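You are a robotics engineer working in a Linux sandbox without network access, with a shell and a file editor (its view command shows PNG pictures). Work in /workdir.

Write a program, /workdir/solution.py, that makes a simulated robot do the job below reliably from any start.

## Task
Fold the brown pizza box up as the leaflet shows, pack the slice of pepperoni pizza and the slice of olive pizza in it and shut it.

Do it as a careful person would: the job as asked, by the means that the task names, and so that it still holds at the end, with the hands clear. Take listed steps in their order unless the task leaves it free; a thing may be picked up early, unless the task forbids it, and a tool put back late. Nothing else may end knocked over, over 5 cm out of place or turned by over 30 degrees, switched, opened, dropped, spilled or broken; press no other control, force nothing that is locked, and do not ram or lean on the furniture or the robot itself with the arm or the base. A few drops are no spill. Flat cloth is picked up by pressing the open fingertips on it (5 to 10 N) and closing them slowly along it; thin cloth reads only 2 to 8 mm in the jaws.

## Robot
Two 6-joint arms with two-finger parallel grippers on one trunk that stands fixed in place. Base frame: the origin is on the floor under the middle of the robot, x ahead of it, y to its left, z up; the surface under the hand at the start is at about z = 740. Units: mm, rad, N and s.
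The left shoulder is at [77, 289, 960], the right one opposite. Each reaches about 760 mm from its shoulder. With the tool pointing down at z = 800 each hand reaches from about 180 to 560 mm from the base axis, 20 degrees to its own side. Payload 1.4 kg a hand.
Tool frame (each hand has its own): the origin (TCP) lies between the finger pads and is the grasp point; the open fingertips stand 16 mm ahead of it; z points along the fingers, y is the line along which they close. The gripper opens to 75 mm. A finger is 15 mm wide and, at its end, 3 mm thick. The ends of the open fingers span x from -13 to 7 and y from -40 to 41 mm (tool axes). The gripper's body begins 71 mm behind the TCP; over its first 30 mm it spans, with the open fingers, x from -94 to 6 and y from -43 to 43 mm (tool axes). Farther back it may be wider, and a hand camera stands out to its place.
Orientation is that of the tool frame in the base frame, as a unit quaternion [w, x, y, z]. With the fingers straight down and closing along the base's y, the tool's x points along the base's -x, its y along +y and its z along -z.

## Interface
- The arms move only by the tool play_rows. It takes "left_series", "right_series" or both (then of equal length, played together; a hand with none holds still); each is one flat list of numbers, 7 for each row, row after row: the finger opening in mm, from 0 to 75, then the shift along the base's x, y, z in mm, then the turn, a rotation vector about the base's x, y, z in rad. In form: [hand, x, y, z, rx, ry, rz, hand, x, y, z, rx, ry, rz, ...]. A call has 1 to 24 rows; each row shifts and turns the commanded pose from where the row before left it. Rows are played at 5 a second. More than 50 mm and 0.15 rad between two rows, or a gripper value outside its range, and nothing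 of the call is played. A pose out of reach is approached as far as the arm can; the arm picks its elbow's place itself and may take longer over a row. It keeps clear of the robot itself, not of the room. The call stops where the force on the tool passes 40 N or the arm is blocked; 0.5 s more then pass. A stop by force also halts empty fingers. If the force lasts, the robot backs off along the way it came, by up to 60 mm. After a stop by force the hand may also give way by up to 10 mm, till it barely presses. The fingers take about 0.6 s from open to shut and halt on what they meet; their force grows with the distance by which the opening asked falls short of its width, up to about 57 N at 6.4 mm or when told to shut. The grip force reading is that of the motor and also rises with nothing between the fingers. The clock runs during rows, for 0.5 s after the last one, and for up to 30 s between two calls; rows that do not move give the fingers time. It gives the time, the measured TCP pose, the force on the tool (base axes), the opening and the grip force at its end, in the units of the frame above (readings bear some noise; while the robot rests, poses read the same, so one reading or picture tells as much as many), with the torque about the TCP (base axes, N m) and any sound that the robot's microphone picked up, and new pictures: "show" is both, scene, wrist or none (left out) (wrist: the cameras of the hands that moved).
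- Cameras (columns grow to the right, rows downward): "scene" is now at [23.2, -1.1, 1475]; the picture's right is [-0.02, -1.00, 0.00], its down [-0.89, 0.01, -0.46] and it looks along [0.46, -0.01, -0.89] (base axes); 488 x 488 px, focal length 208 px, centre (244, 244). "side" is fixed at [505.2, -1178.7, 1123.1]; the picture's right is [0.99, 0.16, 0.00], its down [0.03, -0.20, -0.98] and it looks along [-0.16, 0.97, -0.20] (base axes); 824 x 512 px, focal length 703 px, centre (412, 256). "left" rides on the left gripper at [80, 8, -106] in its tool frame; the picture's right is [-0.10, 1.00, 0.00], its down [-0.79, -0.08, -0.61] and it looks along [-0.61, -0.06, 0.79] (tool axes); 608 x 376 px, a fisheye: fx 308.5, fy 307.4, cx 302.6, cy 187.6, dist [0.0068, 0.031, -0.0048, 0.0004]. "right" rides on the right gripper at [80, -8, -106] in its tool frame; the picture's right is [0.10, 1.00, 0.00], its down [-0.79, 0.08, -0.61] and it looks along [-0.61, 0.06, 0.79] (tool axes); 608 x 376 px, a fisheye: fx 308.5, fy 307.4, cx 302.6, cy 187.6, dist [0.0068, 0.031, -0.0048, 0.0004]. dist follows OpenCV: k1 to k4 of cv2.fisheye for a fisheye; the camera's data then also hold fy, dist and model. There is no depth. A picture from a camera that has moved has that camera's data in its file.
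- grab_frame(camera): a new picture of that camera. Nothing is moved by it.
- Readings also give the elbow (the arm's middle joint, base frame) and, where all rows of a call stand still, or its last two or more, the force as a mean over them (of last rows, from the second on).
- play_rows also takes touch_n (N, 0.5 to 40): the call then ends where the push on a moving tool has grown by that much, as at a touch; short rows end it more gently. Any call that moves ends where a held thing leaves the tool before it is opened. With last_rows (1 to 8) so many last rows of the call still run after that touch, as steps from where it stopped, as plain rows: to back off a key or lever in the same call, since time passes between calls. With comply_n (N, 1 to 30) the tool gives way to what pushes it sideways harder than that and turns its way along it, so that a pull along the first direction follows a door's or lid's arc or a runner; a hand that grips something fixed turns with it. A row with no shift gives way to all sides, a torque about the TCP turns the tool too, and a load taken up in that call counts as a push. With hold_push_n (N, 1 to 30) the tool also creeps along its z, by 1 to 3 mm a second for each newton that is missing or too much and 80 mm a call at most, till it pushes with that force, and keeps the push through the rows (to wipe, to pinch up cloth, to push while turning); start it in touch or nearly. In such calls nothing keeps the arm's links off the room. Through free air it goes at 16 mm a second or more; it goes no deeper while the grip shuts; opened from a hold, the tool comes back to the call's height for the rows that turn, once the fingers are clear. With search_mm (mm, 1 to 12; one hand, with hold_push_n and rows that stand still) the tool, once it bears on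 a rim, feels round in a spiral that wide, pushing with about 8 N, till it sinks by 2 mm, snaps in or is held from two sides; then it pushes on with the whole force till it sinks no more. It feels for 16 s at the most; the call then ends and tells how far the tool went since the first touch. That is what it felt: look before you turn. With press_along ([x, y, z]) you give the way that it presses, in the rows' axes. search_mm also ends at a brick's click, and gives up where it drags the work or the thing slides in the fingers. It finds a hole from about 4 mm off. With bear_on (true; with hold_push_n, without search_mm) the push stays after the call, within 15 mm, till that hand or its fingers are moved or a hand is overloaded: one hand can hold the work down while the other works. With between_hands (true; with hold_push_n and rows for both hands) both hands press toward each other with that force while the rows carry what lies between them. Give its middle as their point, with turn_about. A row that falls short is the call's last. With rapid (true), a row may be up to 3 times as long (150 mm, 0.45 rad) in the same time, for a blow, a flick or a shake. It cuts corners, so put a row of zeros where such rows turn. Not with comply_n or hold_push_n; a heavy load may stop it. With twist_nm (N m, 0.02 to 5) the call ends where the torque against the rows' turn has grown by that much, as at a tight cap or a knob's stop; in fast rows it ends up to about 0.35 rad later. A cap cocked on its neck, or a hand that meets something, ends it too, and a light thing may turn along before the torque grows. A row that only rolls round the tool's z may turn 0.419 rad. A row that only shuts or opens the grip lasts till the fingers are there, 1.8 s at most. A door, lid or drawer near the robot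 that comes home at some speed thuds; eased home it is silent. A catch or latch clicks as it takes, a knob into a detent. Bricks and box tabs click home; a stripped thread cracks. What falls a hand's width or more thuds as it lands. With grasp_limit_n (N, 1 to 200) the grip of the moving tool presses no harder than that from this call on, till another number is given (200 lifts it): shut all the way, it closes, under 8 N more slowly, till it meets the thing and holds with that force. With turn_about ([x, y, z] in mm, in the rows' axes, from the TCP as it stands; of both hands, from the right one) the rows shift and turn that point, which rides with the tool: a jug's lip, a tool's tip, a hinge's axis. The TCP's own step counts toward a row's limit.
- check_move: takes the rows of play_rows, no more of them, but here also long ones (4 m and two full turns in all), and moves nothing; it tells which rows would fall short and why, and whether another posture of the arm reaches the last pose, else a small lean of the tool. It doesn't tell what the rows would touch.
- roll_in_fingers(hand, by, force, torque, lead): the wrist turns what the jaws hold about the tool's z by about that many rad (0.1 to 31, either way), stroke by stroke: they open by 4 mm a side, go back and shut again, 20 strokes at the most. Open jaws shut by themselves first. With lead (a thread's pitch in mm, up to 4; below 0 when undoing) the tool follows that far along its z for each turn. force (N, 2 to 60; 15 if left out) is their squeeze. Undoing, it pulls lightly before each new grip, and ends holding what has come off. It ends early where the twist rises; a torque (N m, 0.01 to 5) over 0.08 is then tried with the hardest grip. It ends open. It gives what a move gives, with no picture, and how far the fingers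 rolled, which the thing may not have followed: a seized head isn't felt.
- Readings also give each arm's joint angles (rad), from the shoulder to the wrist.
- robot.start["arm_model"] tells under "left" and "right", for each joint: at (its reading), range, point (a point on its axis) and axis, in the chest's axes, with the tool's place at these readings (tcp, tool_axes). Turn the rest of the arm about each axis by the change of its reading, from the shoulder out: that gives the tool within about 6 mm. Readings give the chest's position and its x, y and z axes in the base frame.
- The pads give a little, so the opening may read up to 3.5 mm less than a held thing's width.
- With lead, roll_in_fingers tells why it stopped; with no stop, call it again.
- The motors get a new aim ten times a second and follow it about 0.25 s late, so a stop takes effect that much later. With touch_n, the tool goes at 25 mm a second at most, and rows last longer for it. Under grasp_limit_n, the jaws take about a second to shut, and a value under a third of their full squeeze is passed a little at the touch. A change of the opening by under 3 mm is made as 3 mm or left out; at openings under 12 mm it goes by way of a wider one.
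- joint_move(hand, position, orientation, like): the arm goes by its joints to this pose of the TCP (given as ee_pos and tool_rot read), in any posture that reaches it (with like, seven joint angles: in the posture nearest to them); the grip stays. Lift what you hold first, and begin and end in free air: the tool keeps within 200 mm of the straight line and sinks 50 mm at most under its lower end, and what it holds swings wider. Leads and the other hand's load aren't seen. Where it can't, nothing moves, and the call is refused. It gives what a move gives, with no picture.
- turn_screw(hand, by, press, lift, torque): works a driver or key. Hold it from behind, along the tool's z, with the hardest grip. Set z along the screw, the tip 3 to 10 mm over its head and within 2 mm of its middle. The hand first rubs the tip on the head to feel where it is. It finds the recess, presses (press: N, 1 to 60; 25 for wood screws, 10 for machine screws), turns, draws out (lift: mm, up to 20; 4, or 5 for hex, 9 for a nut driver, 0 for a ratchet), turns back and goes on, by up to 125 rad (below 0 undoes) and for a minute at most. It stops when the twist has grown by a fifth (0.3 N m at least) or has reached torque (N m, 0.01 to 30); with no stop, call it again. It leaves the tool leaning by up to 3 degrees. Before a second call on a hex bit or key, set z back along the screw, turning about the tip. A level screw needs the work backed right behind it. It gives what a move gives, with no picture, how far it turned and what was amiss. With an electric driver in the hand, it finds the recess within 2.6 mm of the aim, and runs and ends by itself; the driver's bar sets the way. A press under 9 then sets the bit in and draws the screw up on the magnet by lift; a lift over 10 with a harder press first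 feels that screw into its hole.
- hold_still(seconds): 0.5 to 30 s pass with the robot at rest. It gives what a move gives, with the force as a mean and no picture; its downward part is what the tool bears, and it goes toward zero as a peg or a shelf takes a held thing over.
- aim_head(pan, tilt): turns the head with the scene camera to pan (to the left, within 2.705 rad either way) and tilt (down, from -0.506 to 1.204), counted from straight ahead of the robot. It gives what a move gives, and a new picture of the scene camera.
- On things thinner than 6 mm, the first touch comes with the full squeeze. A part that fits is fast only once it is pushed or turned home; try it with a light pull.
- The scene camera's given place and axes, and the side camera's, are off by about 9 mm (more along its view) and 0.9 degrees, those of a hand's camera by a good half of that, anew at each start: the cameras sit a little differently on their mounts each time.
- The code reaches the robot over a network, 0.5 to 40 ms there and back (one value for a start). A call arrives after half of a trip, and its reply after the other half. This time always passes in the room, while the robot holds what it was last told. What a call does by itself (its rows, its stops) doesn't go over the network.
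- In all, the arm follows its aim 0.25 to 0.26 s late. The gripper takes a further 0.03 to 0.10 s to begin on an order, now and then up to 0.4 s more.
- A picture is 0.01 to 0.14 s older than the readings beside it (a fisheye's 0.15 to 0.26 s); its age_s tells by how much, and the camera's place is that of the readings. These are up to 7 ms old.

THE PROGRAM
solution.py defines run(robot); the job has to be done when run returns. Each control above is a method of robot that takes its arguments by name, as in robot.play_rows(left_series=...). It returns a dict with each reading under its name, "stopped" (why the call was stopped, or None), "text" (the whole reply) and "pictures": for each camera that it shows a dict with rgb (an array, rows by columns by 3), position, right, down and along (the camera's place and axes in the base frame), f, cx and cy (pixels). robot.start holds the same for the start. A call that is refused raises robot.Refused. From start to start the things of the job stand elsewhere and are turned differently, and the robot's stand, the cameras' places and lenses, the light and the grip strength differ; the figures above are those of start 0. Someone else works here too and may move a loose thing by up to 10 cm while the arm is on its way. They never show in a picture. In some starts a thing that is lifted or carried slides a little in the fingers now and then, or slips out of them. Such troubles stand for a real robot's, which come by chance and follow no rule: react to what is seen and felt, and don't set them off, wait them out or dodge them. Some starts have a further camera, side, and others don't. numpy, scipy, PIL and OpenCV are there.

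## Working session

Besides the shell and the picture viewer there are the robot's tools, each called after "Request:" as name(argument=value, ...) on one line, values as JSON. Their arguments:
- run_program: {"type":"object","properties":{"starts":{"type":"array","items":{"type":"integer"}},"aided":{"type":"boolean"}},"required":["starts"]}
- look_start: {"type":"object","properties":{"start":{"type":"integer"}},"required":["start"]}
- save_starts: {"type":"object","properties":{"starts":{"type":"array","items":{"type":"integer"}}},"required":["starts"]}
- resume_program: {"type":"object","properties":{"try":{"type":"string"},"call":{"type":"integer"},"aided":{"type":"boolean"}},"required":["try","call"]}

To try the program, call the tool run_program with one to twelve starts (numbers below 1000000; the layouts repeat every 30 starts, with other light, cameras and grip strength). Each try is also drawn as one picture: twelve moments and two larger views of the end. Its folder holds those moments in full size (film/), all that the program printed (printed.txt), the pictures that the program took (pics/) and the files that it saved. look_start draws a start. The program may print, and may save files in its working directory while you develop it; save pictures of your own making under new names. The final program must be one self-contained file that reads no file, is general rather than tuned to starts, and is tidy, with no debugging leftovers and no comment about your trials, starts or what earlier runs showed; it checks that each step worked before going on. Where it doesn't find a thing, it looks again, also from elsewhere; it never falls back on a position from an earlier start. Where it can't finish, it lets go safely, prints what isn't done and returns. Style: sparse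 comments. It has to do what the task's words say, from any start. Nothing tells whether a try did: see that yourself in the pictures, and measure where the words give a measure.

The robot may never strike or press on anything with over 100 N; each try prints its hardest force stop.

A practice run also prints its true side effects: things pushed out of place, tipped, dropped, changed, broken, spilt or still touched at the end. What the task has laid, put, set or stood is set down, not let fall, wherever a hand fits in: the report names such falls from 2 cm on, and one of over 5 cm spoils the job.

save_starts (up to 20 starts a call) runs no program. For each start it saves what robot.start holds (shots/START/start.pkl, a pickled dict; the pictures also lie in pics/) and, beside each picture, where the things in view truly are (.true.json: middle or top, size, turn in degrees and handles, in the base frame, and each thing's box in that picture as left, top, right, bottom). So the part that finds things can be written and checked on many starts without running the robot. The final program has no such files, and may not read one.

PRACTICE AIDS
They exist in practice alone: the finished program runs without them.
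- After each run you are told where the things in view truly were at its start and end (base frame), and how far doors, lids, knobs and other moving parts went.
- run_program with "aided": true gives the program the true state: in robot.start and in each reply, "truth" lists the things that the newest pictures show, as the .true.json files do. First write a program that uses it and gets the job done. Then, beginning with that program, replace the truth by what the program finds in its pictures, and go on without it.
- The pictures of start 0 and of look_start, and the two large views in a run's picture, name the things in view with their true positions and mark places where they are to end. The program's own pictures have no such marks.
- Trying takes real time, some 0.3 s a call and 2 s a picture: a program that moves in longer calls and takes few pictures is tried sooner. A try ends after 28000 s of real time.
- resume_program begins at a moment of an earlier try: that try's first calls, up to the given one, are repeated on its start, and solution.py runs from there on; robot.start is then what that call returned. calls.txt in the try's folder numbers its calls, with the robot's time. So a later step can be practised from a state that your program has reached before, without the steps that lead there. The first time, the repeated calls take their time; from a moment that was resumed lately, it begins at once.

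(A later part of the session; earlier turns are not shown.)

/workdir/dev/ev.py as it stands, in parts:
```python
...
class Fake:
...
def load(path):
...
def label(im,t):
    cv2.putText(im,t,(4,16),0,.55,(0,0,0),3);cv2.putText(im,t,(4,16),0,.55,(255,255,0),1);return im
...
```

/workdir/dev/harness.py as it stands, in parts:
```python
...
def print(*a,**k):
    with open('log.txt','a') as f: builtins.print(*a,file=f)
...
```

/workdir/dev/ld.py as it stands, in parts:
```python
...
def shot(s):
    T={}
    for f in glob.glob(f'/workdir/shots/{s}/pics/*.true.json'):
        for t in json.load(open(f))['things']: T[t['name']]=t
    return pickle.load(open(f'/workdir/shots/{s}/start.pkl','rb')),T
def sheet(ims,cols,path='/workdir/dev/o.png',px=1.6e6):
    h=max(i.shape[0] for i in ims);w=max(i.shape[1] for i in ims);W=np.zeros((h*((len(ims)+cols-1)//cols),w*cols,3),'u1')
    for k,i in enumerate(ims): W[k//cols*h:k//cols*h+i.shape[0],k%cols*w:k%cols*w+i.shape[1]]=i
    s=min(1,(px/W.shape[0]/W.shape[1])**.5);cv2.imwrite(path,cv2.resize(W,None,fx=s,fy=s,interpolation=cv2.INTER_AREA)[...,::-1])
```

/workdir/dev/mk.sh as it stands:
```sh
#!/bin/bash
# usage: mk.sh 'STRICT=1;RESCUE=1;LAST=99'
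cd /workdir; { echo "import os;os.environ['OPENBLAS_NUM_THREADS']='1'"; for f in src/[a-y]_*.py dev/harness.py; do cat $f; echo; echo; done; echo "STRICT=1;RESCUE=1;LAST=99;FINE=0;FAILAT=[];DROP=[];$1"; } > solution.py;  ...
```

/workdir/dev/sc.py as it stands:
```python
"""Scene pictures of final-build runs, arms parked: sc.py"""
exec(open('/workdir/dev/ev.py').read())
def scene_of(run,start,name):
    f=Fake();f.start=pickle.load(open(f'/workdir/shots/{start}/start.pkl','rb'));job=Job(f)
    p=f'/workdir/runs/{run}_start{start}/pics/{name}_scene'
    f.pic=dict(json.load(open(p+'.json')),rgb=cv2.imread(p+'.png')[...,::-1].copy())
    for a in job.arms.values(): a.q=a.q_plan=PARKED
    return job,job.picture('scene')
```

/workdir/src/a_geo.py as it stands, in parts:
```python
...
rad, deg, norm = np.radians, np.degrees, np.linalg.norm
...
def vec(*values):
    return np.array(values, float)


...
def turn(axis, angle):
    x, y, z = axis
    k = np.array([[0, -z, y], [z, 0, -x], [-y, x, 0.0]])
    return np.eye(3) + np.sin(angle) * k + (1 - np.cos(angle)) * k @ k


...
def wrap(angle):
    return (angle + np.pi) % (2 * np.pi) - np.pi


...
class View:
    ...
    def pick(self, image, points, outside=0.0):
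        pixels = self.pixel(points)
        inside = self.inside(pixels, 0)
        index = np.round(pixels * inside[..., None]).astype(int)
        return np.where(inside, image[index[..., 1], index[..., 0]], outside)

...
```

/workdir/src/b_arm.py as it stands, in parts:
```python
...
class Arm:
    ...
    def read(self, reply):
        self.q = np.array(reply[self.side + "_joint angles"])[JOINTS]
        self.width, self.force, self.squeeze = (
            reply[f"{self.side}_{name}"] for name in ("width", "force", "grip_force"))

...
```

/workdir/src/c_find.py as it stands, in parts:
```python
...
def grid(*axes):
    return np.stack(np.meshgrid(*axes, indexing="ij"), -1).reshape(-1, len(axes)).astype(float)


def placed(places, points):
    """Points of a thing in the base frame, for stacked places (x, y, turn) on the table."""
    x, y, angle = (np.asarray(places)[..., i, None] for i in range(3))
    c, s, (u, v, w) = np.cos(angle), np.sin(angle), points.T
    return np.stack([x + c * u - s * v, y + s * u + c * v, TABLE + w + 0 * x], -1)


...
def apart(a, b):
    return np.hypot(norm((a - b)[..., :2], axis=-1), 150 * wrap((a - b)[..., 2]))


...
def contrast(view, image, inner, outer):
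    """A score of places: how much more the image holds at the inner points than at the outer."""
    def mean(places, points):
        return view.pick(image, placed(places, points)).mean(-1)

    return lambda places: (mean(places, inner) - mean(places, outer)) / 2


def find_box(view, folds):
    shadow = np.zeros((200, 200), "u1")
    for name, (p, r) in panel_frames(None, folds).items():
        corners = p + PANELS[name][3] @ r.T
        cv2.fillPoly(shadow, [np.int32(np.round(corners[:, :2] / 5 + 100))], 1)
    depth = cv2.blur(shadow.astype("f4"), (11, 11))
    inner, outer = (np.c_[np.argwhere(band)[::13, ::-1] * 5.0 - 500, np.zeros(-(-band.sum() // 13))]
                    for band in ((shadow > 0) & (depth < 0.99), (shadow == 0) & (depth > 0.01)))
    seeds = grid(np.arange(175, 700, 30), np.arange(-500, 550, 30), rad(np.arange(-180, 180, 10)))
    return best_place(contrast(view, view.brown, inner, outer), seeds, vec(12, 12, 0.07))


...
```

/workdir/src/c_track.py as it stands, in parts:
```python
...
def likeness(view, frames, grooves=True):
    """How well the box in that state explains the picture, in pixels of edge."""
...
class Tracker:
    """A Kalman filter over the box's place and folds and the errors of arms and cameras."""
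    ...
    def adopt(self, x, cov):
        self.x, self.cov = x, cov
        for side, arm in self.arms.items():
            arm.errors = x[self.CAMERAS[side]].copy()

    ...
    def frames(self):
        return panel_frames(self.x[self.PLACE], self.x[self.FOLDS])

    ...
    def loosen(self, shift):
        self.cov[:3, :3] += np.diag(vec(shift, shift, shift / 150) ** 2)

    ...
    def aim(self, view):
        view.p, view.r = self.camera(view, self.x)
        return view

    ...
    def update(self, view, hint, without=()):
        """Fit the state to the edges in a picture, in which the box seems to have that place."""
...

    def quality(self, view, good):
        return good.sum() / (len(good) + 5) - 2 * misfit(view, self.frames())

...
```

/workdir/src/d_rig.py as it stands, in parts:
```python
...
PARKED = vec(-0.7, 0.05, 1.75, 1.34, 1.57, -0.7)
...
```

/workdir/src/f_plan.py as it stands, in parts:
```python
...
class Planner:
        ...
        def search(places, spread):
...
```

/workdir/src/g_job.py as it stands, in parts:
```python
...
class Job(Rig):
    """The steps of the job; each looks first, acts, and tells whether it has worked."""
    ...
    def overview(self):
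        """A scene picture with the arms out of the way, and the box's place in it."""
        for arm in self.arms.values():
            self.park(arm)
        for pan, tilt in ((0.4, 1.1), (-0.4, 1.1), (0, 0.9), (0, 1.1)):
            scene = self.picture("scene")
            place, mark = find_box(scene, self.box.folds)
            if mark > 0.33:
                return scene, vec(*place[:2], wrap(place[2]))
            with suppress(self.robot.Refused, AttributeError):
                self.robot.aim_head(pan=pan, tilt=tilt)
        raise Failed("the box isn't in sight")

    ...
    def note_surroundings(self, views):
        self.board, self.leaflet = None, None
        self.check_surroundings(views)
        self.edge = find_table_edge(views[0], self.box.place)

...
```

View /workdir/dev/o.png

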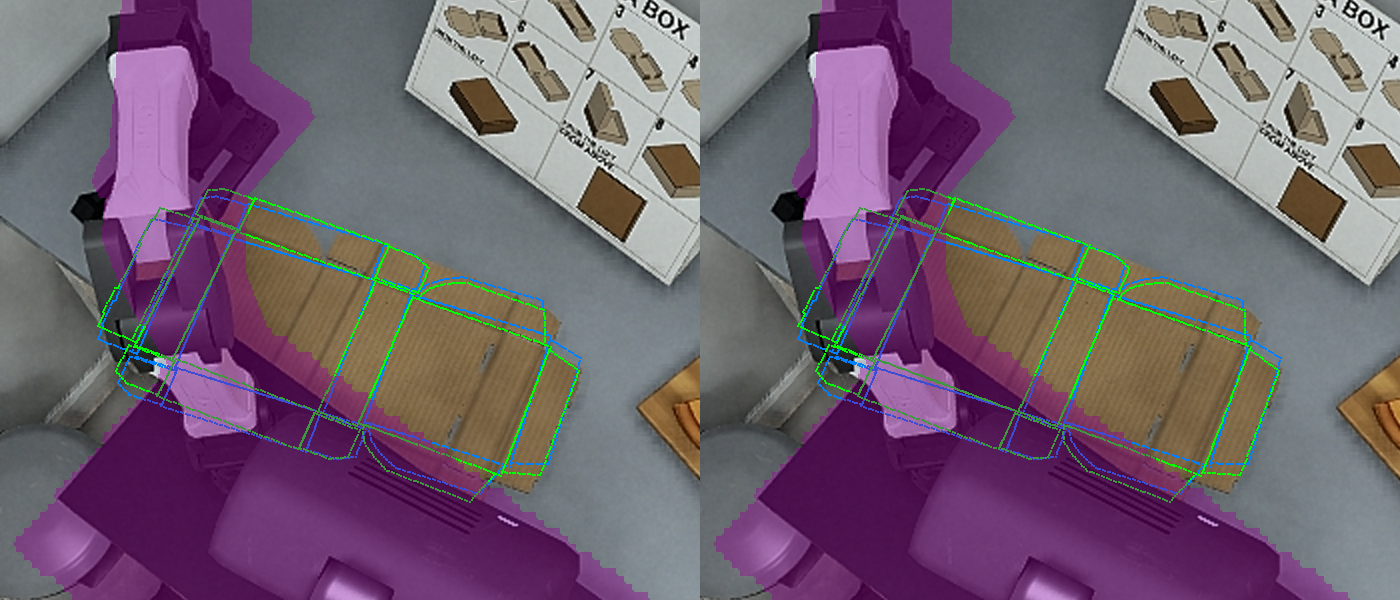

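```bash
cd /workdir; python3 - <<'E'
import glob,json,re,collections,numpy as np
D={}
for f in glob.glob('runs/*/pics/000_scene.json')+glob.glob('shots/*/pics/000_scene.json'):
    m=re.search(r'(?:start|shots/)(\d+)',f);s=int(m[1]);j=json.load(open(f));D[s]=j
for l in range(30):
    print(l,' | '.join(f"{s}:{np.round(D[s]['position']).astype(int).tolist()} f{D[s]['f']:.0f}".replace(' ','') for s in sorted(D) if s%30==l)[:190])
E
grep -n "class View" -A75 src/*.py | cut -d- -f3- | head -100
```

```text
0 0:[23,-1,1475]f208 | 30:[558,-220,1862]f513 | 210:[16,-3,1470]f189 | 240:[26,-6,1478]f224 | 270:[20,-4,1472]f214 | 300:[20,0,1472]f245
1 1:[39,-404,2167]f670 | 31:[502,-32,1926]f543 | 91:[181,-336,1882]f621 | 211:[222,-211,1924]f576 | 241:[49,-87,2238]f667 | 271:[196,35,1940]f390 | 301:[382,-139,1950]f598
2 2:[74,4,1824]f377 | 32:[810,135,1824]f480 | 212:[117,-44,1863]f458 | 242:[648,91,1875]f440 | 272:[56,50,1840]f512 | 302:[221,24,1871]f354
3 3:[22,9,1474]f234 | 33:[352,226,2231]f627 | 213:[500,191,2242]f670 | 243:[557,86,1859]f412 | 273:[681,288,2171]f664 | 303:[505,292,2227]f579
4 4:[86,-108,1818]f544 | 34:[160,-23,1860]f440 | 214:[321,188,1872]f438 | 244:[7,198,1802]f440 | 274:[154,-139,1832]f485 | 304:[273,45,1865]f547
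5 5:[136,147,1749]f464 | 35:[480,68,1802]f455 | 215:[567,-48,1792]f420 | 245:[180,219,1747]f433 | 275:[56,17,1730]f451 | 305:[236,174,1771]f436
6 6:[211,-209,1847]f589 | 36:[166,0,1905]f393 | 216:[222,-119,1901]f482 | 246:[176,-60,1872]f436 | 276:[284,-78,1887]f360 | 306:[111,-36,1887]f577
7 7:[164,-35,1754]f481 | 37:[20,-4,1472]f199 | 97:[188,42,1764]f520 | 217:[34,-254,1821]f578 | 247:[-86,-110,2037]f670 | 277:[517,-295,2060]f670 | 307:[453,375,1711]f449
8 8:[437,-50,2268]f670 | 38:[569,-584,1619]f609 | 218:[490,-47,2243]f670 | 248:[436,-58,1912]f531 | 278:[14,11,1468]f244 | 308:[-106,-119,2206]f667
9 9:[15,-14,1469]f223 | 39:[16,-8,1469]f230 | 99:[-96,117,2074]f670 | 129:[13,-16,1469]f250 | 219:[157,-233,1725]f471 | 249:[15,-12,1470]f194 | 279:[15,-12,1469]f227 | 309:[14,-14,1469]f243
10 10:[230,-206,1818]f404 | 40:[228,-235,1846]f559 | 100:[92,-222,1810]f558 | 220:[-94,-174,2129]f670 | 250:[159,-50,1827]f420 | 280:[113,-266,2144]f670 | 310:[587,-16,1877]f410
11 11:[-72,317,2144]f580 | 41:[272,-202,1865]f612 | 101:[28,-1,1480]f195 | 131:[204,-311,1817]f642 | 221:[617,-48,1860]f546 | 251:[457,115,2268]f670 | 281:[47,-56,1872]f584 | 311:[36,0,1488]f18
12 12:[15,16,1470]f220 | 42:[156,-14,1736]f512 | 102:[-3,-89,1792]f657 | 222:[88,-153,1837]f636 | 252:[243,-114,1843]f367 | 282:[114,-222,1797]f591
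13 13:[275,-20,1882]f515 | 43:[41,20,2114]f633 | 103:[358,-179,2113]f670 | 223:[660,380,2084]f670 | 253:[525,304,1766]f490 | 283:[625,254,1745]f473
14 14:[698,114,2123]f663 | 44:[64,-90,2085]f653 | 104:[702,247,1755]f469 | 224:[87,-144,2084]f650 | 254:[87,-158,2080]f654 | 284:[178,-167,1860]f490
15 15:[100,-187,1813]f542 | 45:[322,-20,1881]f578 | 225:[267,165,1886]f337 | 255:[251,-410,2156]f670 | 285:[323,-264,1814]f610
16 16:[517,-50,1968]f531 | 46:[464,222,2294]f648 | 106:[262,-333,1894]f668 | 226:[190,-257,1905]f654 | 256:[768,-26,1916]f429 | 286:[204,-234,1914]f643
17 17:[18,-5,1471]f187 | 47:[-60,-100,2166]f670 | 107:[589,526,2056]f624 | 227:[405,-237,2090]f670 | 257:[236,-263,1822]f543 | 287:[-28,-241,2179]f670
18 18:[850,173,1843]f534 | 48:[831,291,2208]f670 | 108:[605,31,1915]f393 | 228:[88,68,1833]f374 | 258:[609,-158,1887]f596 | 288:[164,-94,1840]f456
19 19:[197,200,1898]f508 | 49:[-94,52,2168]f506 | 109:[213,108,1903]f374 | 229:[545,85,1948]f366 | 259:[54,67,1850]f381 | 289:[170,161,1893]f378
20 20:[122,96,1927]f395 | 110:[679,286,1885]f459 | 230:[769,368,2231]f572 | 260:[64,-45,1875]f419 | 290:[622,431,1861]f498
21 21:[86,23,1830]f365 | 111:[188,280,1866]f422 | 231:[116,367,2180]f570 | 261:[674,163,1865]f549 | 291:[-14,337,2146]f555
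22 22:[142,-251,1782]f463 | 112:[413,76,2268]f645 | 232:[132,-471,2135]f670 | 262:[42,-323,2162]f670 | 292:[124,-446,2192]f670
23 23:[5,40,1866]f555 | 113:[15,-6,1469]f210 | 233:[321,-382,1849]f551 | 263:[355,-362,2228]f670 | 293:[18,-1,1471]f226
24 24:[62,-218,1841]f601 | 114:[33,97,1841]f415 | 234:[-1,8,2197]f670 | 264:[-129,46,2157]f670 | 294:[16,-84,2222]f670
25 25:[277,36,1786]f429 | 115:[586,312,1729]f417 | 235:[501,105,2134]f670 | 265:[736,-98,1782]f451 | 295:[70,-51,1730]f509
26 26:[116,-54,1866]f602 | 116:[87,-105,1819]f388 | 236:[-62,-214,2164]f670 | 266:[46,-112,1840]f670 | 296:[419,394,1761]f482
27 27:[218,9,1872]f422 | 117:[503,-145,1909]f625 | 237:[232,-271,1834]f554 | 267:[560,58,1879]f424 | 297:[207,-327,1851]f583
28 28:[768,199,2239]f570 | 118:[621,322,1907]f538 | 238:[602,212,1825]f486 | 268:[640,58,2271]f670 | 298:[199,70,1810]f475
29 29:[128,86,1796]f498 | 119:[618,279,2147]f645 | 239:[616,158,1870]f518 | 269:[545,251,1804]f451 | 299:[678,408,2181]f670
src/a_geo.py:153:class View:
    """One picture with its lens and its camera's pose."""

    def __init__(self, picture, name):
        self.name, self.rgb = name, np.asarray(picture["rgb"])
        self.p = vec(*picture["position"])
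        axes = np.array([picture["right"], picture["down"], picture["along"]], float)
        self.r = Rotation.from_matrix(axes.T).as_matrix()
        self.given = self.p, self.r
        self.focal = vec(picture["f"], picture.get("fy", picture["f"]))
        self.centre = vec(picture["cx"], picture["cy"]) - 0.5
        self.fisheye = picture.get("model") == "fisheye"
        self.dist = np.r_[np.ravel(picture.get("dist", [])), np.zeros(5)]
        self.smooth = cv2.GaussianBlur(self.rgb.astype("f4"), (0, 0), 0.7)
        self.warmth, self.light = self.smooth[..., 0] - self.smooth[..., 2], self.smooth.mean(2)
        self.free = np.ones(self.rgb.shape[:2], "u1")

    @cached_property
    def tint(self):
        """Above 0 for card and wood, below 0 for other things, 0 where it is too dark to tell."""
        red, blue = self.smooth[..., 0], self.smooth[..., 2]
        warm = self.warmth / (red + blue + 10)
        plain = min(np.percentile(warm[red >= min(60, red.max())], 12), 0.12)
        tint = (warm - plain - np.interp(red, [235, 255], [0.15, 0.08])) / 0.06
        return np.where((red > 60) | (tint > 0.9), tint, 0) * self.free

    @cached_property
    def green(self):
        return np.log(self.smooth[..., 1] + 10)

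    @cached_property
    def redness(self):
        """About 1 for baked dough, 0 for card and paler things."""
        red = np.log(self.smooth[..., 0] + 10) - self.green
        return np.clip(5 * (red - np.percentile(red[self.brown == self.brown.max()], 30)), 0, 1)

    @cached_property
    def brown(self):
        return np.clip(self.tint, -1, 1)

    @cached_property
    def solid(self):
        """Like brown, but 0 along the borders of the card."""
        return np.minimum(self.brown, np.maximum(cv2.erode(self.brown, np.ones((7, 7), "u1")), 0))

    def bend(self, angle):
        return angle * np.polyval([*self.dist[3::-1], 1], angle * angle)

    def pixel(self, points):
        c = (points - self.p) @ self.r
        if self.fisheye:
            radius = np.hypot(c[..., 0], c[..., 1]) + 1e-9
            flat = c[..., :2] * (self.bend(np.arctan2(radius, c[..., 2])) / radius)[..., None]
        else:
            flat = c[..., :2] / np.maximum(c[..., 2:], 1e-3)
        return flat * self.focal + self.centre

    def ray(self, pixels):
        flat = (np.asarray(pixels, float) - self.centre) / self.focal
        radius = norm(flat, axis=-1, keepdims=True) + 1e-9
        angles = np.linspace(0, 1.6, 400)
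        angle = np.interp(radius, self.bend(angles), angles) if self.fisheye else np.arctan(radius)
        return np.concatenate([flat / radius * np.sin(angle), np.cos(angle)], -1) @ self.r.T

    def ground(self, pixels, height):
        ray = self.ray(pixels)
        return self.p + ray * (height - self.p[2]) / np.minimum(ray[..., 2:], -1e-3)

    def inside(self, pixels, border=3):
        rows, cols = self.rgb.shape[:2]
        return ((pixels >= border) & (pixels <= vec(cols, rows) - 1 - border)).all(-1)

    def pick(self, image, points, outside=0.0):
        pixels = self.pixel(points)
        inside = self.inside(pixels, 0)
        index = np.round(pixels * inside[..., None]).astype(int)

src/e_moves.py:430:class Viewer:
    """The hand's camera looks down at a spot."""

    def __init__(self, pose, cost):
        self.pose, self.cost = pose, cost

    @classmethod
    def ways(cls, spot, distances):
        tools = [(attitude(heading, lean), norm(lean) / 8)
                 for heading in range(0, 360, 30) for lean in Presser.LEANS]
        return [cls(Pose(spot + r @ vec(0.42 * far - 28, 0, -far), r, 75), cost + far / 40)
                for r, cost in tools for far in distances if r[2] @ vec(0.4, 0, -0.92) > 0.7]

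    def keys(self):
        return [self.pose]
```

Request:
save_starts(starts=[600,601,602,603,604,605,606,607,608,609,610,611,612,613,614,615,616,617,618,619])

```text
shots/600: start.pkl, pics/000_scene.true.json, pics/000_right.true.json, pics/000_left.true.json, pics/000_side.true.json
shots/601: start.pkl, pics/000_scene.true.json, pics/000_right.true.json, pics/000_left.true.json, pics/000_side.true.json
shots/602: start.pkl, pics/000_scene.true.json, pics/000_right.true.json, pics/000_left.true.json, pics/000_side.true.json
shots/603: start.pkl, pics/000_scene.true.json, pics/000_right.true.json, pics/000_left.true.json, pics/000_side.true.json
shots/604: start.pkl, pics/000_scene.true.json, pics/000_right.true.json, pics/000_left.true.json, pics/000_side.true.json
shots/605: start.pkl, pics/000_scene.true.json, pics/000_right.true.json, pics/000_left.true.json, pics/000_side.true.json
shots/606: start.pkl, pics/000_scene.true.json, pics/000_right.true.json, pics/000_left.true.json, pics/000_side.true.json
shots/607: start.pkl, pics/000_scene.true.json, pics/000_right.true.json, pics/000_left.true.json, pics/000_side.true.json
shots/608: start.pkl, pics/000_scene.true.json, pics/000_right.true.json, pics/000_left.true.json, pics/000_side.true.json
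shots/609: start.pkl, pics/000_scene.true.json, pics/000_right.true.json, pics/000_left.true.json, pics/000_side.true.json
shots/610: start.pkl, pics/000_scene.true.json, pics/000_right.true.json, pics/000_left.true.json, pics/000_side.true.json
shots/611: start.pkl, pics/000_scene.true.json, pics/000_right.true.json, pics/000_left.true.json, pics/000_side.true.json
shots/612: start.pkl, pics/000_scene.true.json, pics/000_right.true.json, pics/000_left.true.json, pics/000_side.true.json
shots/613: start.pkl, pics/000_scene.true.json, pics/000_right.true.json, pics/000_left.true.json, pics/000_side.true.json
shots/614: start.pkl, pics/000_scene.true.json, pics/000_right.true.json, pics/000_left.true.json, pics/000_side.true.json
shots/615: start.pkl, pics/000_scene.true.json, pics/000_right.true.json, pics/000_left.true.json, pics/000_side.true.json
shots/616: start.pkl, pics/000_scene.true.json, pics/000_right.true.json, pics/000_left.true.json, pics/000_side.true.json
shots/617: start.pkl, pics/000_scene.true.json, pics/000_right.true.json, pics/000_left.true.json, pics/000_side.true.json
shots/618: start.pkl, pics/000_scene.true.json, pics/000_right.true.json, pics/000_left.true.json, pics/000_side.true.json
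shots/619: start.pkl, pics/000_scene.true.json, pics/000_right.true.json, pics/000_left.true.json, pics/000_side.true.json
```

Request:
save_starts(starts=[620,621,622,623,624,625,626,627,628,629,630,631,632,633,634,635,636,637,638,639])

```text
shots/620: start.pkl, pics/000_scene.true.json, pics/000_right.true.json, pics/000_left.true.json, pics/000_side.true.json
shots/621: start.pkl, pics/000_scene.true.json, pics/000_right.true.json, pics/000_left.true.json, pics/000_side.true.json
shots/622: start.pkl, pics/000_scene.true.json, pics/000_right.true.json, pics/000_left.true.json, pics/000_side.true.json
shots/623: start.pkl, pics/000_scene.true.json, pics/000_right.true.json, pics/000_left.true.json, pics/000_side.true.json
shots/624: start.pkl, pics/000_scene.true.json, pics/000_right.true.json, pics/000_left.true.json, pics/000_side.true.json
shots/625: start.pkl, pics/000_scene.true.json, pics/000_right.true.json, pics/000_left.true.json, pics/000_side.true.json
shots/626: start.pkl, pics/000_scene.true.json, pics/000_right.true.json, pics/000_left.true.json, pics/000_side.true.json
shots/627: start.pkl, pics/000_scene.true.json, pics/000_right.true.json, pics/000_left.true.json, pics/000_side.true.json
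shots/628: start.pkl, pics/000_scene.true.json, pics/000_right.true.json, pics/000_left.true.json, pics/000_side.true.json
shots/629: start.pkl, pics/000_scene.true.json, pics/000_right.true.json, pics/000_left.true.json, pics/000_side.true.json
shots/630: start.pkl, pics/000_scene.true.json, pics/000_right.true.json, pics/000_left.true.json, pics/000_side.true.json
shots/631: start.pkl, pics/000_scene.true.json, pics/000_right.true.json, pics/000_left.true.json, pics/000_side.true.json
shots/632: start.pkl, pics/000_scene.true.json, pics/000_right.true.json, pics/000_left.true.json, pics/000_side.true.json
shots/633: start.pkl, pics/000_scene.true.json, pics/000_right.true.json, pics/000_left.true.json, pics/000_side.true.json
shots/634: start.pkl, pics/000_scene.true.json, pics/000_right.true.json, pics/000_left.true.json, pics/000_side.true.json
shots/635: start.pkl, pics/000_scene.true.json, pics/000_right.true.json, pics/000_left.true.json, pics/000_side.true.json
shots/636: start.pkl, pics/000_scene.true.json, pics/000_right.true.json, pics/000_left.true.json, pics/000_side.true.json
shots/637: start.pkl, pics/000_scene.true.json, pics/000_right.true.json, pics/000_left.true.json, pics/000_side.true.json
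shots/638: start.pkl, pics/000_scene.true.json, pics/000_right.true.json, pics/000_left.true.json, pics/000_side.true.json
shots/639: start.pkl, pics/000_scene.true.json, pics/000_right.true.json, pics/000_left.true.json, pics/000_side.true.json
```

Request:
save_starts(starts=[640,641,642,643,644,645,646,647,648,649,650,651,652,653,654,655,656,657,658,659])

```text
shots/640: start.pkl, pics/000_scene.true.json, pics/000_right.true.json, pics/000_left.true.json, pics/000_side.true.json
shots/641: start.pkl, pics/000_scene.true.json, pics/000_right.true.json, pics/000_left.true.json, pics/000_side.true.json
shots/642: start.pkl, pics/000_scene.true.json, pics/000_right.true.json, pics/000_left.true.json, pics/000_side.true.json
shots/643: start.pkl, pics/000_scene.true.json, pics/000_right.true.json, pics/000_left.true.json, pics/000_side.true.json
shots/644: start.pkl, pics/000_scene.true.json, pics/000_right.true.json, pics/000_left.true.json, pics/000_side.true.json
shots/645: start.pkl, pics/000_scene.true.json, pics/000_right.true.json, pics/000_left.true.json, pics/000_side.true.json
shots/646: start.pkl, pics/000_scene.true.json, pics/000_right.true.json, pics/000_left.true.json, pics/000_side.true.json
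shots/647: start.pkl, pics/000_scene.true.json, pics/000_right.true.json, pics/000_left.true.json, pics/000_side.true.json
shots/648: start.pkl, pics/000_scene.true.json, pics/000_right.true.json, pics/000_left.true.json, pics/000_side.true.json
shots/649: start.pkl, pics/000_scene.true.json, pics/000_right.true.json, pics/000_left.true.json, pics/000_side.true.json
shots/650: start.pkl, pics/000_scene.true.json, pics/000_right.true.json, pics/000_left.true.json, pics/000_side.true.json
shots/651: start.pkl, pics/000_scene.true.json, pics/000_right.true.json, pics/000_left.true.json, pics/000_side.true.json
shots/652: start.pkl, pics/000_scene.true.json, pics/000_right.true.json, pics/000_left.true.json, pics/000_side.true.json
shots/653: start.pkl, pics/000_scene.true.json, pics/000_right.true.json, pics/000_left.true.json, pics/000_side.true.json
shots/654: start.pkl, pics/000_scene.true.json, pics/000_right.true.json, pics/000_left.true.json, pics/000_side.true.json
shots/655: start.pkl, pics/000_scene.true.json, pics/000_right.true.json, pics/000_left.true.json, pics/000_side.true.json
shots/656: start.pkl, pics/000_scene.true.json, pics/000_right.true.json, pics/000_left.true.json, pics/000_side.true.json
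shots/657: start.pkl, pics/000_scene.true.json, pics/000_right.true.json, pics/000_left.true.json, pics/000_side.true.json
shots/658: start.pkl, pics/000_scene.true.json, pics/000_right.true.json, pics/000_left.true.json, pics/000_side.true.json
shots/659: start.pkl, pics/000_scene.true.json, pics/000_right.true.json, pics/000_left.true.json, pics/000_side.true.json
```

```bash
cd /workdir && cat > dev/sc2.py <<'E'
"""Test set of scene pictures: real parked ones and start pictures with the parked arms masked in, too."""
exec(open('/workdir/dev/sc.py').read())
def truth(s):
    T=shot(s%30)[1];T.update(shot(s)[1] if os.path.exists(f'/workdir/shots/{s}') else {})
    return {k:vec(*T[n]['centre'][:2],rad(T[n]['yaw'])) for k,n in(('box','brown pizza box'),('board','wooden serving board'),('leaflet','pizza box leaflet')) if n in T}
def cases():
    R={}
    for d in sorted(glob.glob('/workdir/runs/*_start*')):
        run,s=re.search(r'(\d+)_start(\d+)',d).groups()
        if int(run)<64: continue
        f=sorted(glob.glob(d+'/pics/00[2-5]_scene.png'))
        if f and os.path.exists(d+'/calls.txt') and float(open(d+'/calls.txt').readline().split()[1])<8 and 'RESUMED' not in (open(d+'/log.txt').read(300) if os.path.exists(d+'/log.txt') else ''): R[int(s)]=('real',int(s),f[0][:-4])
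    return list(R.values())+[('hard',int(d.split('/')[-1]),d+'/pics/000_scene') for d in sorted(glob.glob('/workdir/shots/*'))]
def case(c):
    kind,s,p=c;f=Fake();f.start=pickle.load(open(f'/workdir/shots/{s if kind=="hard" else s%30}/start.pkl','rb'));job=Job(f)
    f.pic=f.start['pictures']['scene'] if kind=='hard' else dict(json.load(open(p+'.json')),rgb=cv2.imread(p+'.png')[...,::-1].copy())
    free=job.picture('scene').free if kind=='hard' else 1
    for a in job.arms.values(): a.q=a.q_plan=PARKED
    real=job.picture
    def picture(cam):
        v=real(cam);v.free=v.free*free;return v
    job.picture=picture
    return job,picture('scene'),truth(s)
E
cat > dev/sc3.py <<'E'
exec(open('/workdir/dev/sc2.py').read())
from multiprocessing import Pool
def one(c):
    job,v,T=case(c);t=T['box'];got={}
    global best_place
    real=best_place
    def spy(score,seeds,spread,known=None): got.update(score=score,seeds=seeds,spread=spread);return real(score,seeds,spread,known)
    best_place=spy;a,ma=find_box(v,job.box.folds);best_place=real
    S=got['seeds'];b,mb=best_place(got['score'],S[np.abs(wrap(S[:,2]-a[2]))>2],got['spread'])
    out=[]
    for p,m in((a,ma),(b,mb)):
        B=Tracker(job.arms);B.x[:3]=p;B.aim(v);_,good=B.update(v,p)
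        out.append((apart(p,t),m,B.quality(v,good),likeness(v,B.frames()),apart(p,B.place)))
    return c[:2],out
if __name__=='__main__':
    R=Pool(2).map(one,cases());pickle.dump(R,open('/tmp/sc3.pkl','wb'))
    for k in('real','hard'):
        A=np.array([r[1] for r in R if r[0][0]==k]);ok=A[:,0,0]<45
        print(k,len(A),'ok',ok.sum());np.set_printoptions(precision=2)
        print(' best',np.percentile(A[ok,0],[0,5,50,100],axis=0).T,'\n other',np.percentile(A[ok,1],[0,50,95,100],axis=0).T,'\n diff',np.percentile(A[ok,0]-A[ok,1],[0,5,50],axis=0).T)
    for c,o in R:
        if o[0][0]>45 or o[0][2]<o[1][2]+.1: print(c,np.array(o).ravel())
E
time python3 dev/sc3.py
```

```text
real 126 ok 125
 best [[   1.12    4.23   14.72   37.81]
 [   0.46    0.52    0.82    0.92]
 [   0.7     0.84    0.93    0.96]
 [ 815.53 1297.64 3707.53 6548.1 ]
 [   2.11    2.61    7.78   20.63]] 
 other [[ 477.4   492.76  499.58  506.89]
 [   0.43    0.64    0.69    0.71]
 [  -0.04    0.14    0.3     0.46]
 [ 695.97 2886.71 3992.81 5309.83]
 [   1.23    7.43   16.38   21.92]] 
 diff [[-494.69 -489.57 -478.19]
 [   0.      0.02    0.18]
 [   0.39    0.58    0.78]
 [ 119.56  246.84  797.3 ]
 [ -15.56   -7.65   -0.76]]
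hard 111 ok 100
 best [[   2.71    4.22   13.4    38.08]
 [   0.38    0.42    0.57    0.93]
 [   0.76    0.79    0.91    0.96]
 [ 601.6   965.75 2209.25 4628.71]
 [   0.58    1.44    5.85   24.12]] 
 other [[ 399.21  493.14  501.17  506.68]
 [   0.3     0.48    0.7     0.7 ]
 [  -0.32    0.19    0.3     0.38]
 [ 482.73 1720.89 3303.79 3669.75]
 [   1.61    6.83   14.74   37.27]] 
 diff [[-493.33 -488.3  -479.23]
 [   0.      0.02    0.13]
 [   0.43    0.55    0.72]
 [-369.95  181.32  446.21]
 [ -34.26   -9.11   -0.76]]
('real', 308) [ 485.83    0.46    0.13 1621.39    7.64   33.3     0.44    0.77 1915.07    4.46]
('hard', 14) [  48.51    0.74    0.93 3362.87    6.22  501.51    0.59    0.13 2699.53    5.2 ]
('hard', 23) [ 257.06    0.4    -0.5  1017.8     4.81  489.47    0.38    0.25 2178.05   21.31]
('hard', 30) [  45.33    0.41    0.65 1828.22    5.81  464.82    0.39   -0.1  1372.01   10.37]
('hard', 42) [ 486.75    0.38    0.15 2591.28    4.31   17.52    0.39    0.92 3088.67    3.87]
('hard', 44) [ 485.05    0.34    0.16 1629.16    9.58  131.71    0.31   -0.54  875.15    3.93]
('hard', 47) [  48.46    0.46    0.72 1561.37   15.19  501.1     0.4     0.17 1273.57    4.13]
('hard', 615) [ 470.8     0.46    0.04 1116.87    3.91   13.49    0.45    0.86 1085.3     2.09]
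('hard', 630) [  500.04     0.25     0.19   322.26    15.75   392.91     0.24    -0.62 -2568.31     6.36]
('hard', 638) [ 492.32    0.37    0.11 2154.31    8.07  306.09    0.32   -0.62  363.1     7.87]
('hard', 642) [ 483.44    0.45    0.12 1753.06    7.63   29.27    0.41    0.82 2205.03    9.93]
('hard', 8) [ 489.71    0.38    0.04 1246.74    7.38  295.06    0.3    -0.61  123.58    3.11]
real	1m32.077s
user	2m46.071s
sys	0m12.188s
```

```bash
cd /workdir && cat dev/sub.py; grep -n "find_box\|overview()" src/*.py; python3 - <<'E'
def sub(f,a,b):
    s=open(f).read();assert s.count(a)==1,(f,a);open(f,'w').write(s.replace(a,b))
sub('src/c_find.py','''def find_box(view, folds):
''','''def find_box(view, folds):
    """Places at which the box may lie by its colour, and their marks, the likeliest first."""
''')
sub('src/c_find.py','''    return best_place(contrast(view, view.brown, inner, outer), seeds, vec(12, 12, 0.07))
''','''    for _ in range(6):
        place, mark = best_place(contrast(view, view.brown, inner, outer), seeds, vec(12, 12, 0.07))
        yield vec(*place[:2], wrap(place[2])), mark
        seeds = seeds[apart(seeds, place) > 90]
''')
sub('src/c_track.py','''    def quality(self, view, good):
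''','''    def confirm(self, view, place):
        """Where near a place the box's edges fit the picture; None if they don't."""
        before = self.x, self.cov
        self.adopt(np.r_[place, self.x[3:]], self.cov.copy())
        self.loosen(15)
        _, good = self.update(view, place)
        found = self.place if self.quality(view, good) > 0.55 else None
        self.adopt(*before)
        self.aim(view)
        return found

    def quality(self, view, good):
''')
sub('src/g_job.py','''            scene = self.picture("scene")
            place, mark = find_box(scene, self.box.folds)
            if mark > 0.33:
                return scene, vec(*place[:2], wrap(place[2]))
''','''            scene, likely = self.picture("scene"), []
            for place, mark in find_box(scene, self.box.folds):
                found = self.box.confirm(scene, place)
                if found is not None:
                    return scene, found
                likely += [place] * int(mark > 0.33)
            if likely:
                return scene, likely[0]
''')
E
cat > dev/sc4.py <<'E'
exec(open('/workdir/dev/sc2.py').read())
from multiprocessing import Pool
def one(c):
    job,v,T=case(c);job.park=lambda a:None
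    try: v,p=job.overview()
    except Failed: return c[:2],[999]*7
    job.box.x[:3]=p;job.box.update(v,p);job.note_surroundings([v])
    v2,last=job.overview();off=job.box.place-T['box'];b=job.board-T['board']-off
    lf=(job.leaflet-T['leaflet']-off) if 'leaflet' in T else np.zeros(3)*np.nan
    l=lf@turn(Z,job.leaflet[2])
    return c[:2],[apart(p,T['box']),apart(last,job.box.place),norm(b[:2]),deg(wrap(2*b[2])/2),l[0]+67,l[1],deg(wrap(lf[2]-np.pi/2))]
if __name__=='__main__':
    C=[c for c in cases() if eval(sys.argv[1])]
    R=Pool(2).map(one,C)
    for k in('real','hard'):
        A=np.array([r[1] for r in R if r[0][0]==k])
        if len(A): print(k,len(A),'\n',np.nanpercentile(A,[0,5,50,95,100],axis=0).T)
    for c,o in R:
        if (np.abs(o)>[55,6,35,8,40,60,10]).any(): print(c,np.array(o))
E
time python3 dev/sc4.py 1
```

```text
def sub(p,*prs):
    p=p if '/' in p else __import__('glob').glob('/workdir/src/*'+p+'.py')[0]
    s=open(p).read()
    for a,b in zip(prs[::2],prs[1::2]):
        assert a in s,a
        s=s.replace(a,b)
    open(p,'w').write(s)

def between(p,a,b,new):
    p=__import__('glob').glob('/workdir/src/*'+p+'.py')[0];s=open(p).read();i=s.index(a);j=s.index(b,i);open(p,'w').write(s[:i]+new+s[j:])
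src/c_find.py:56:def find_box(view, folds):
src/g_job.py:130:            place, mark = find_box(scene, self.box.folds)
src/g_job.py:150:            scene, place = self.overview()
src/g_job.py:160:        scene, first = self.overview()
src/g_job.py:178:        scene, last = self.overview()multiprocessing.pool.RemoteTraceback: 
"""
Traceback (most recent call last):
  File "/workdir/dev/sc4.py", line 8, in one
    v2,last=job.overview();off=job.box.place-T['box'];b=job.board-T['board']-off
                                                                  ~^^^^^^^^^
KeyError: 'board'
"""

The above exception was the direct cause of the following exception:

Traceback (most recent call last):
  File "/workdir/dev/sc4.py", line 14, in <module>
    R=Pool(2).map(one,C)
KeyError: 'board'

real	0m9.483s
user	0m15.228s
sys	0m2.404s
```

```bash
cd /workdir && python3 - <<'E'
exec(open('dev/sub.py').read())
sub('dev/sc2.py',"""    T=shot(s%30)[1];T.update(shot(s)[1] if os.path.exists(f'/workdir/shots/{s}') else {})
""","""    T={}
    for d in glob.glob('/workdir/shots/*'):
        if int(d.split('/')[-1])%30==s%30:
            for f in glob.glob(d+'/pics/*.true.json'): T.update({t['name']:t for t in json.load(open(f))['things']})
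""")
sub('dev/sc4.py',"T['board']","T.get('board',np.zeros(3)*np.nan)")
E
time python3 dev/sc4.py 1
```

```text
real 126 
 [[  1.4   2.9  11.2  20.9  28. ]
 [  0.1   0.3   1.1   3.3   4.9]
 [  0.3   1.    4.    8.   13.2]
 [ -2.   -1.6   0.1   1.9   2.4]
 [-32.1 -31.8 -28.7 -26.5 -26.5]
 [ -3.7  -3.5  -1.    1.7   1.8]
 [ -1.   -0.8   0.3   0.8   1. ]]
hard 111 
 [[   2.2    3.7   11.5   26.9   45.2]
 [   0.1    0.2    1.2    3.1    3.7]
 [   1.1    2.3    6.3  462.4  683.9]
 [ -87.1  -12.6    0.1    1.9   62.3]
 [ -32.8  -32.4  -27.9  -13.8  -12.9]
 [-292.1 -177.8    1.1    4.1    4.2]
 [  -4.7   -3.2    0.2    0.7    0.8]]
('hard', 3) [  14.7    1.    16.2    0.6  -12.9 -292.1   -4.7]
('hard', 44) [  6.1   2.1 493.  -14.9   nan   nan   nan]
('hard', 612) [  7.3   2.2 557.5  62.3   nan   nan   nan]
('hard', 630) [ 26.1   2.6 683.9  61.    nan   nan   nan]
('hard', 637) [ 10.3   2.6 340.1 -69.4   nan   nan   nan]
('hard', 643) [ 14.2   1.1 616.2 -28.2   nan   nan   nan]
('hard', 644) [  5.1   0.5  68.7 -87.1   nan   nan   nan]
real	3m9.723s
user	5m43.175s
sys	0m24.732s
```

```bash
cd /workdir && cat > dev/sc5.py <<'E'
exec(open('/workdir/dev/sc2.py').read())
out=[];ims=[]
for c in cases():
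    job,v,T=case(c);v=Job.picture(job,'scene')
    if 'board' not in T: continue
    P=placed(T['board'],grid(np.arange(-70,71,10),np.arange(-120,121,10),[12]))
    out.append((round(float(v.pick(v.free,P).mean()),2),c[:2]))
    if c[:2] in [('hard',s) for s in(44,612,630,637,643,644)]:
        im=v.rgb.copy();im[v.free==0]=im[v.free==0]*0.6+np.array([60,0,60]);ims.append(label(im,str(c[1])))
print(len(out),sorted(out)[:12]);sheet(ims,3,px=1e6)
E
python3 dev/sc5.py
```

```text
138 [(0.96, ('hard', 609)), (0.96, ('real', 129)), (0.96, ('real', 249)), (0.96, ('real', 309)), (0.97, ('hard', 9)), (0.97, ('hard', 39)), (0.97, ('hard', 639)), (0.97, ('real', 99)), (0.97, ('real', 279)), (0.99, ('real', 219)), (1.0, ('hard', 0)), (1.0, ('hard', 3))]
```

View /workdir/dev/o.png

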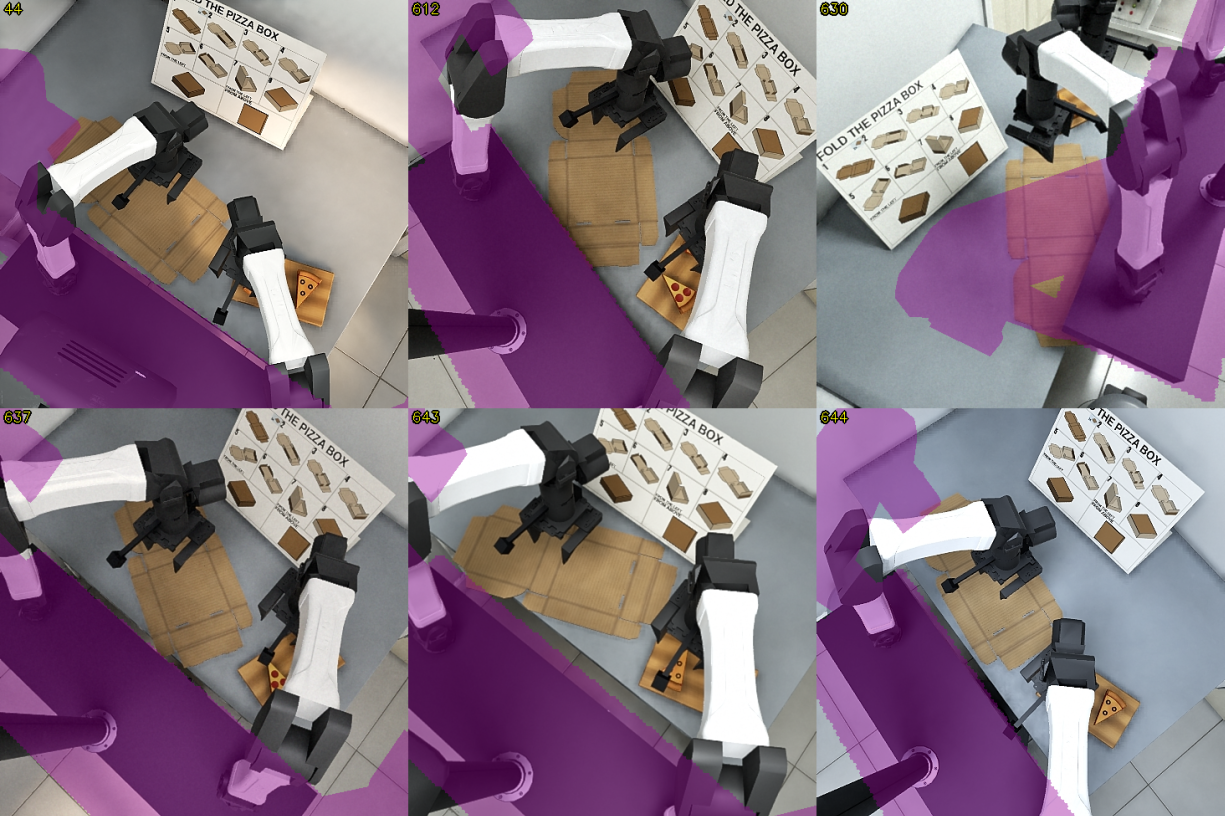

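```bash
cd /workdir && cat > dev/sc5.py <<'E'
exec(open('/workdir/dev/sc2.py').read())
out=[];ims=[]
for c in cases():
    if not eval(sys.argv[1]): continue
    job,v,T=case(c);v=Job.picture(job,'scene')
    P=placed(T['box'],grid(np.arange(-130,131,10),np.arange(-190,350,10),[1]))
    W=grid(np.arange(250,480,10),np.arange(-20,400,10),[745])
    out.append((round(float(v.pick(v.free,P).mean()),2),round(float(v.pick(v.free,W).mean()),2),c[0],c[1],v.p.round()))
for o in sorted(out,key=lambda o:o[0])[:12]: print(*o)
print()
for o in sorted(out,key=lambda o:o[1])[:6]: print(*o)
E
python3 dev/sc5.py 1; grep -n '"scene"' src/g_job.py; grep -n "def find_slices" -A48 src/g_job.py
```

```text
0.28 0.33 hard 630 [ 155.  608. 1675.]
0.66 1.0 real 308 [-106. -119. 2206.]
0.66 1.0 hard 308 [-106. -119. 2206.]
0.72 1.0 real 278 [  13.   11. 1468.]
0.73 1.0 real 270 [  20.   -4. 1472.]
0.73 1.0 hard 0 [  23.   -1. 1475.]
0.74 1.0 real 210 [  16.   -3. 1470.]
0.74 1.0 real 240 [  26.   -6. 1478.]
0.74 1.0 real 300 [  20.   -0. 1472.]
0.81 1.0 hard 8 [ 437.  -50. 2268.]
0.82 0.91 hard 11 [ -72.  317. 2144.]
0.83 1.0 real 218 [ 490.  -47. 2243.]

0.28 0.33 hard 630 [ 155.  608. 1675.]
0.82 0.91 hard 11 [ -72.  317. 2144.]
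0.93 0.93 real 291 [ -14.  337. 2146.]
0.99 0.98 real 231 [ 116.  367. 2180.]
0.92 0.99 hard 632 [  49.  288. 2183.]
0.87 0.99 hard 659 [ 242.  422. 1756.]
129:            scene, likely = self.picture("scene"), []
199:        self.check_surroundings([self.picture("scene")])
687:            place = slide_to_fit(self.picture("scene"), box.place, box.folds, (), 126)
590:    def find_slices(self):
591-        """Look for the slices on the board, in the box, and on the table round them."""
592-        ends = [self.board + turn(Z, self.board[2]) @ (far * Y) for far in (70, -70)]
593-        between = [self.board + (self.box.place - self.board) * share for share in (0.35, 0.65)]
594-        likely = [self.board, self.box.place][::-1 if self.laid else 1]
595-        self.slices, tried = {}, []
596-        for again, spot in enumerate([*likely, *ends, *between] * 2):
597-            arm = self.hand_for(spot)
598-            self.park(self.other(arm))
599-            with suppress(OutOfReach):
600-                self.viewpoint(arm, 20 * Z, spot, tried * (again > 5), (140, 190))
601-                kinds = [*KINDS, UPTURNED] if again > 5 or UPTURNED in self.laid else KINDS
602-                missing = [kind for kind in kinds if kind not in self.slices]
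603-                found = self.spot_slices(arm, missing, spot, 140)
604-                if any(lie.floor == CARD for lie in found.values()):
605-                    self.glance(arm)
606-                self.slices.update(found)
607-                tried.append(arm.q)
608-            if len(self.slices) >= len(KINDS):
609-                break
610-        return dict(list(self.slices.items())[:len(KINDS)])
611-
612-    def pack(self):
613-        lies = self.find_slices()
614-        inside = {kind: within(self.box.place, lie.place) for kind, lie in lies.items()}
615-        packed = [kind for kind in lies if room_in_box(inside[kind]) > -1
616-                  and (kind in self.laid or not fingers_fit(inside[kind]))]
617-        self.planner.kept_free = [finger_block(place) for place, floor, _ in lies.values()
618-                                  if floor != CARD]
619-        if len(packed) == len(KINDS):
620-            return True
621-        kinds = [kind for kind in lies if kind not in packed]
622-        if not kinds:
623-            self.give_way()
624-            raise Failed("a slice isn't in sight")
625-        kinds = [kind for kind in kinds if lies[kind].floor == CARD] or kinds
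626-        berths = free_berths(inside[packed[0]] if packed else None)
627-        if not berths:
628-            berths, kinds = free_berths(None), packed
629-        grips = {kind: Server.ways(lies[kind]) for kind in kinds}
630-        marks = {(arm, kind): self.planner.rate(arm, grips[kind], lies[kind].place)[0]
631-                 for arm in self.arms.values() for kind in kinds}
632-        arm, kind = max(marks, key=lambda key: marks[key].max() + 2 * self.random.random()
633-                        - norm(inside[key[1]][:2]) / 30)
634-        best = marks[arm, kind].max()
635-        if best < -11 and any(self.rake(far, lies[far])
636-                              for far in sorted(kinds, key=lambda k: lies[k].place[0])):
637-            return False
638-        ways = [Server(*grip.grip, berth=berth, cost=-mark - room / 2) for berth, room in berths
```

```bash
cd /workdir && sed -n 638,702p src/g_job.py; dev/mk.sh 'STRICT=0;RESCUE=0'
```

```text
        ways = [Server(*grip.grip, berth=berth, cost=-mark - room / 2) for berth, room in berths
                for grip, mark in zip(grips[kind], marks[arm, kind]) if mark > best - 7]
        if not ways:
            raise Failed("a slice is out of reach")
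        self.serve(*self.prepare(ways, enough=-8, teams=[(arm,)]), kind, lies[kind])
        return False

    def give_way(self):
        """Slide the box away from the board, in case a slice leans on its wall."""
        toward = unit((self.board - self.box.place) * vec(1, 1, 0))
        if self.planner.caution < 12:
            self.planner.kept_free = [finger_block(self.box.place + 95 * toward)]
            with suppress(OutOfReach):
                self.prepare(Pincher.ways(self.walls))

    def sight(self, arm, kind, lies):
        """How a slice lies that is so near to the fingers that they may hide its crust."""
        view = self.still_picture(arm) if arm.load else self.slice_picture(arm)
        found, mark = gauge_slice(view, kind, lies, 76)
        if mark < 0.69 - self.planner.caution / 100 or norm((found.place - lies[0].place)[:2]) > 18:
            raise Failed("the slice has moved")
        return found

    def held(self, arm, way):
        """Where the slice in a hand ought to be."""
        p, r = arm.pose()
        spin = r @ way.r.T
        (x, y, z), angle = p - spin @ way.p, np.arctan2(spin[1, 0], spin[0, 0])
        return Lie(vec(x, y, angle), z - TABLE, turn(Z, -angle) @ spin)

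    def check_hold(self, arm, way, kind, allowed=20):
        """Note how far the slice has slid in the fingers, unless the camera sees it edge on."""
        self.play()
        if way.grip[1] < 20:
            place, floor, tilt = self.held(arm, way)
            squashed = [Lie(place, floor, tilt * vec(width, 1, 1)) for width in (0.9, 0.83)]
            slid = within(place, self.sight(arm, kind, squashed).place)
            way.slip(slid)
            if abs(slid[1]) > allowed:
                raise Failed("the slice hangs loose")

    def serve(self, arm, way, kind, seen):
        self.visit(arm, way.hover(seen), seen.place)
        lie = self.spot_slices(arm, [kind], seen.place, 100).get(kind)
        if lie is None or apart(seen.place, lie.place) > 35:
            return
        self.take(arm, way, kind, lie)
        box = self.box
        if lie.floor != CARD and not self.planner.caution:
            place = slide_to_fit(self.picture("scene"), box.place, box.folds, (), 126)
            if apart(place, box.place) > 22:
                raise Failed("the box has moved")
        self.ferry(arm, way, box.place + turn(Z, box.place[2]) @ way.entry())
        self.look(arm)
        with suppress(Failed):
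            self.check_hold(arm, way, kind)
        if arm.width < 15:
            raise Failed("the slice has slipped out")
        self.move(arm, way.pose(37, 0, way.berth), step=5)
        self.settle(arm, 3.5)
        self.lay(arm, way, Lie(box.place + turn(Z, box.place[2]) @ way.berth, CARD))
        self.laid.add(kind)
        box.loosen(3)
        self.glance(arm)
```

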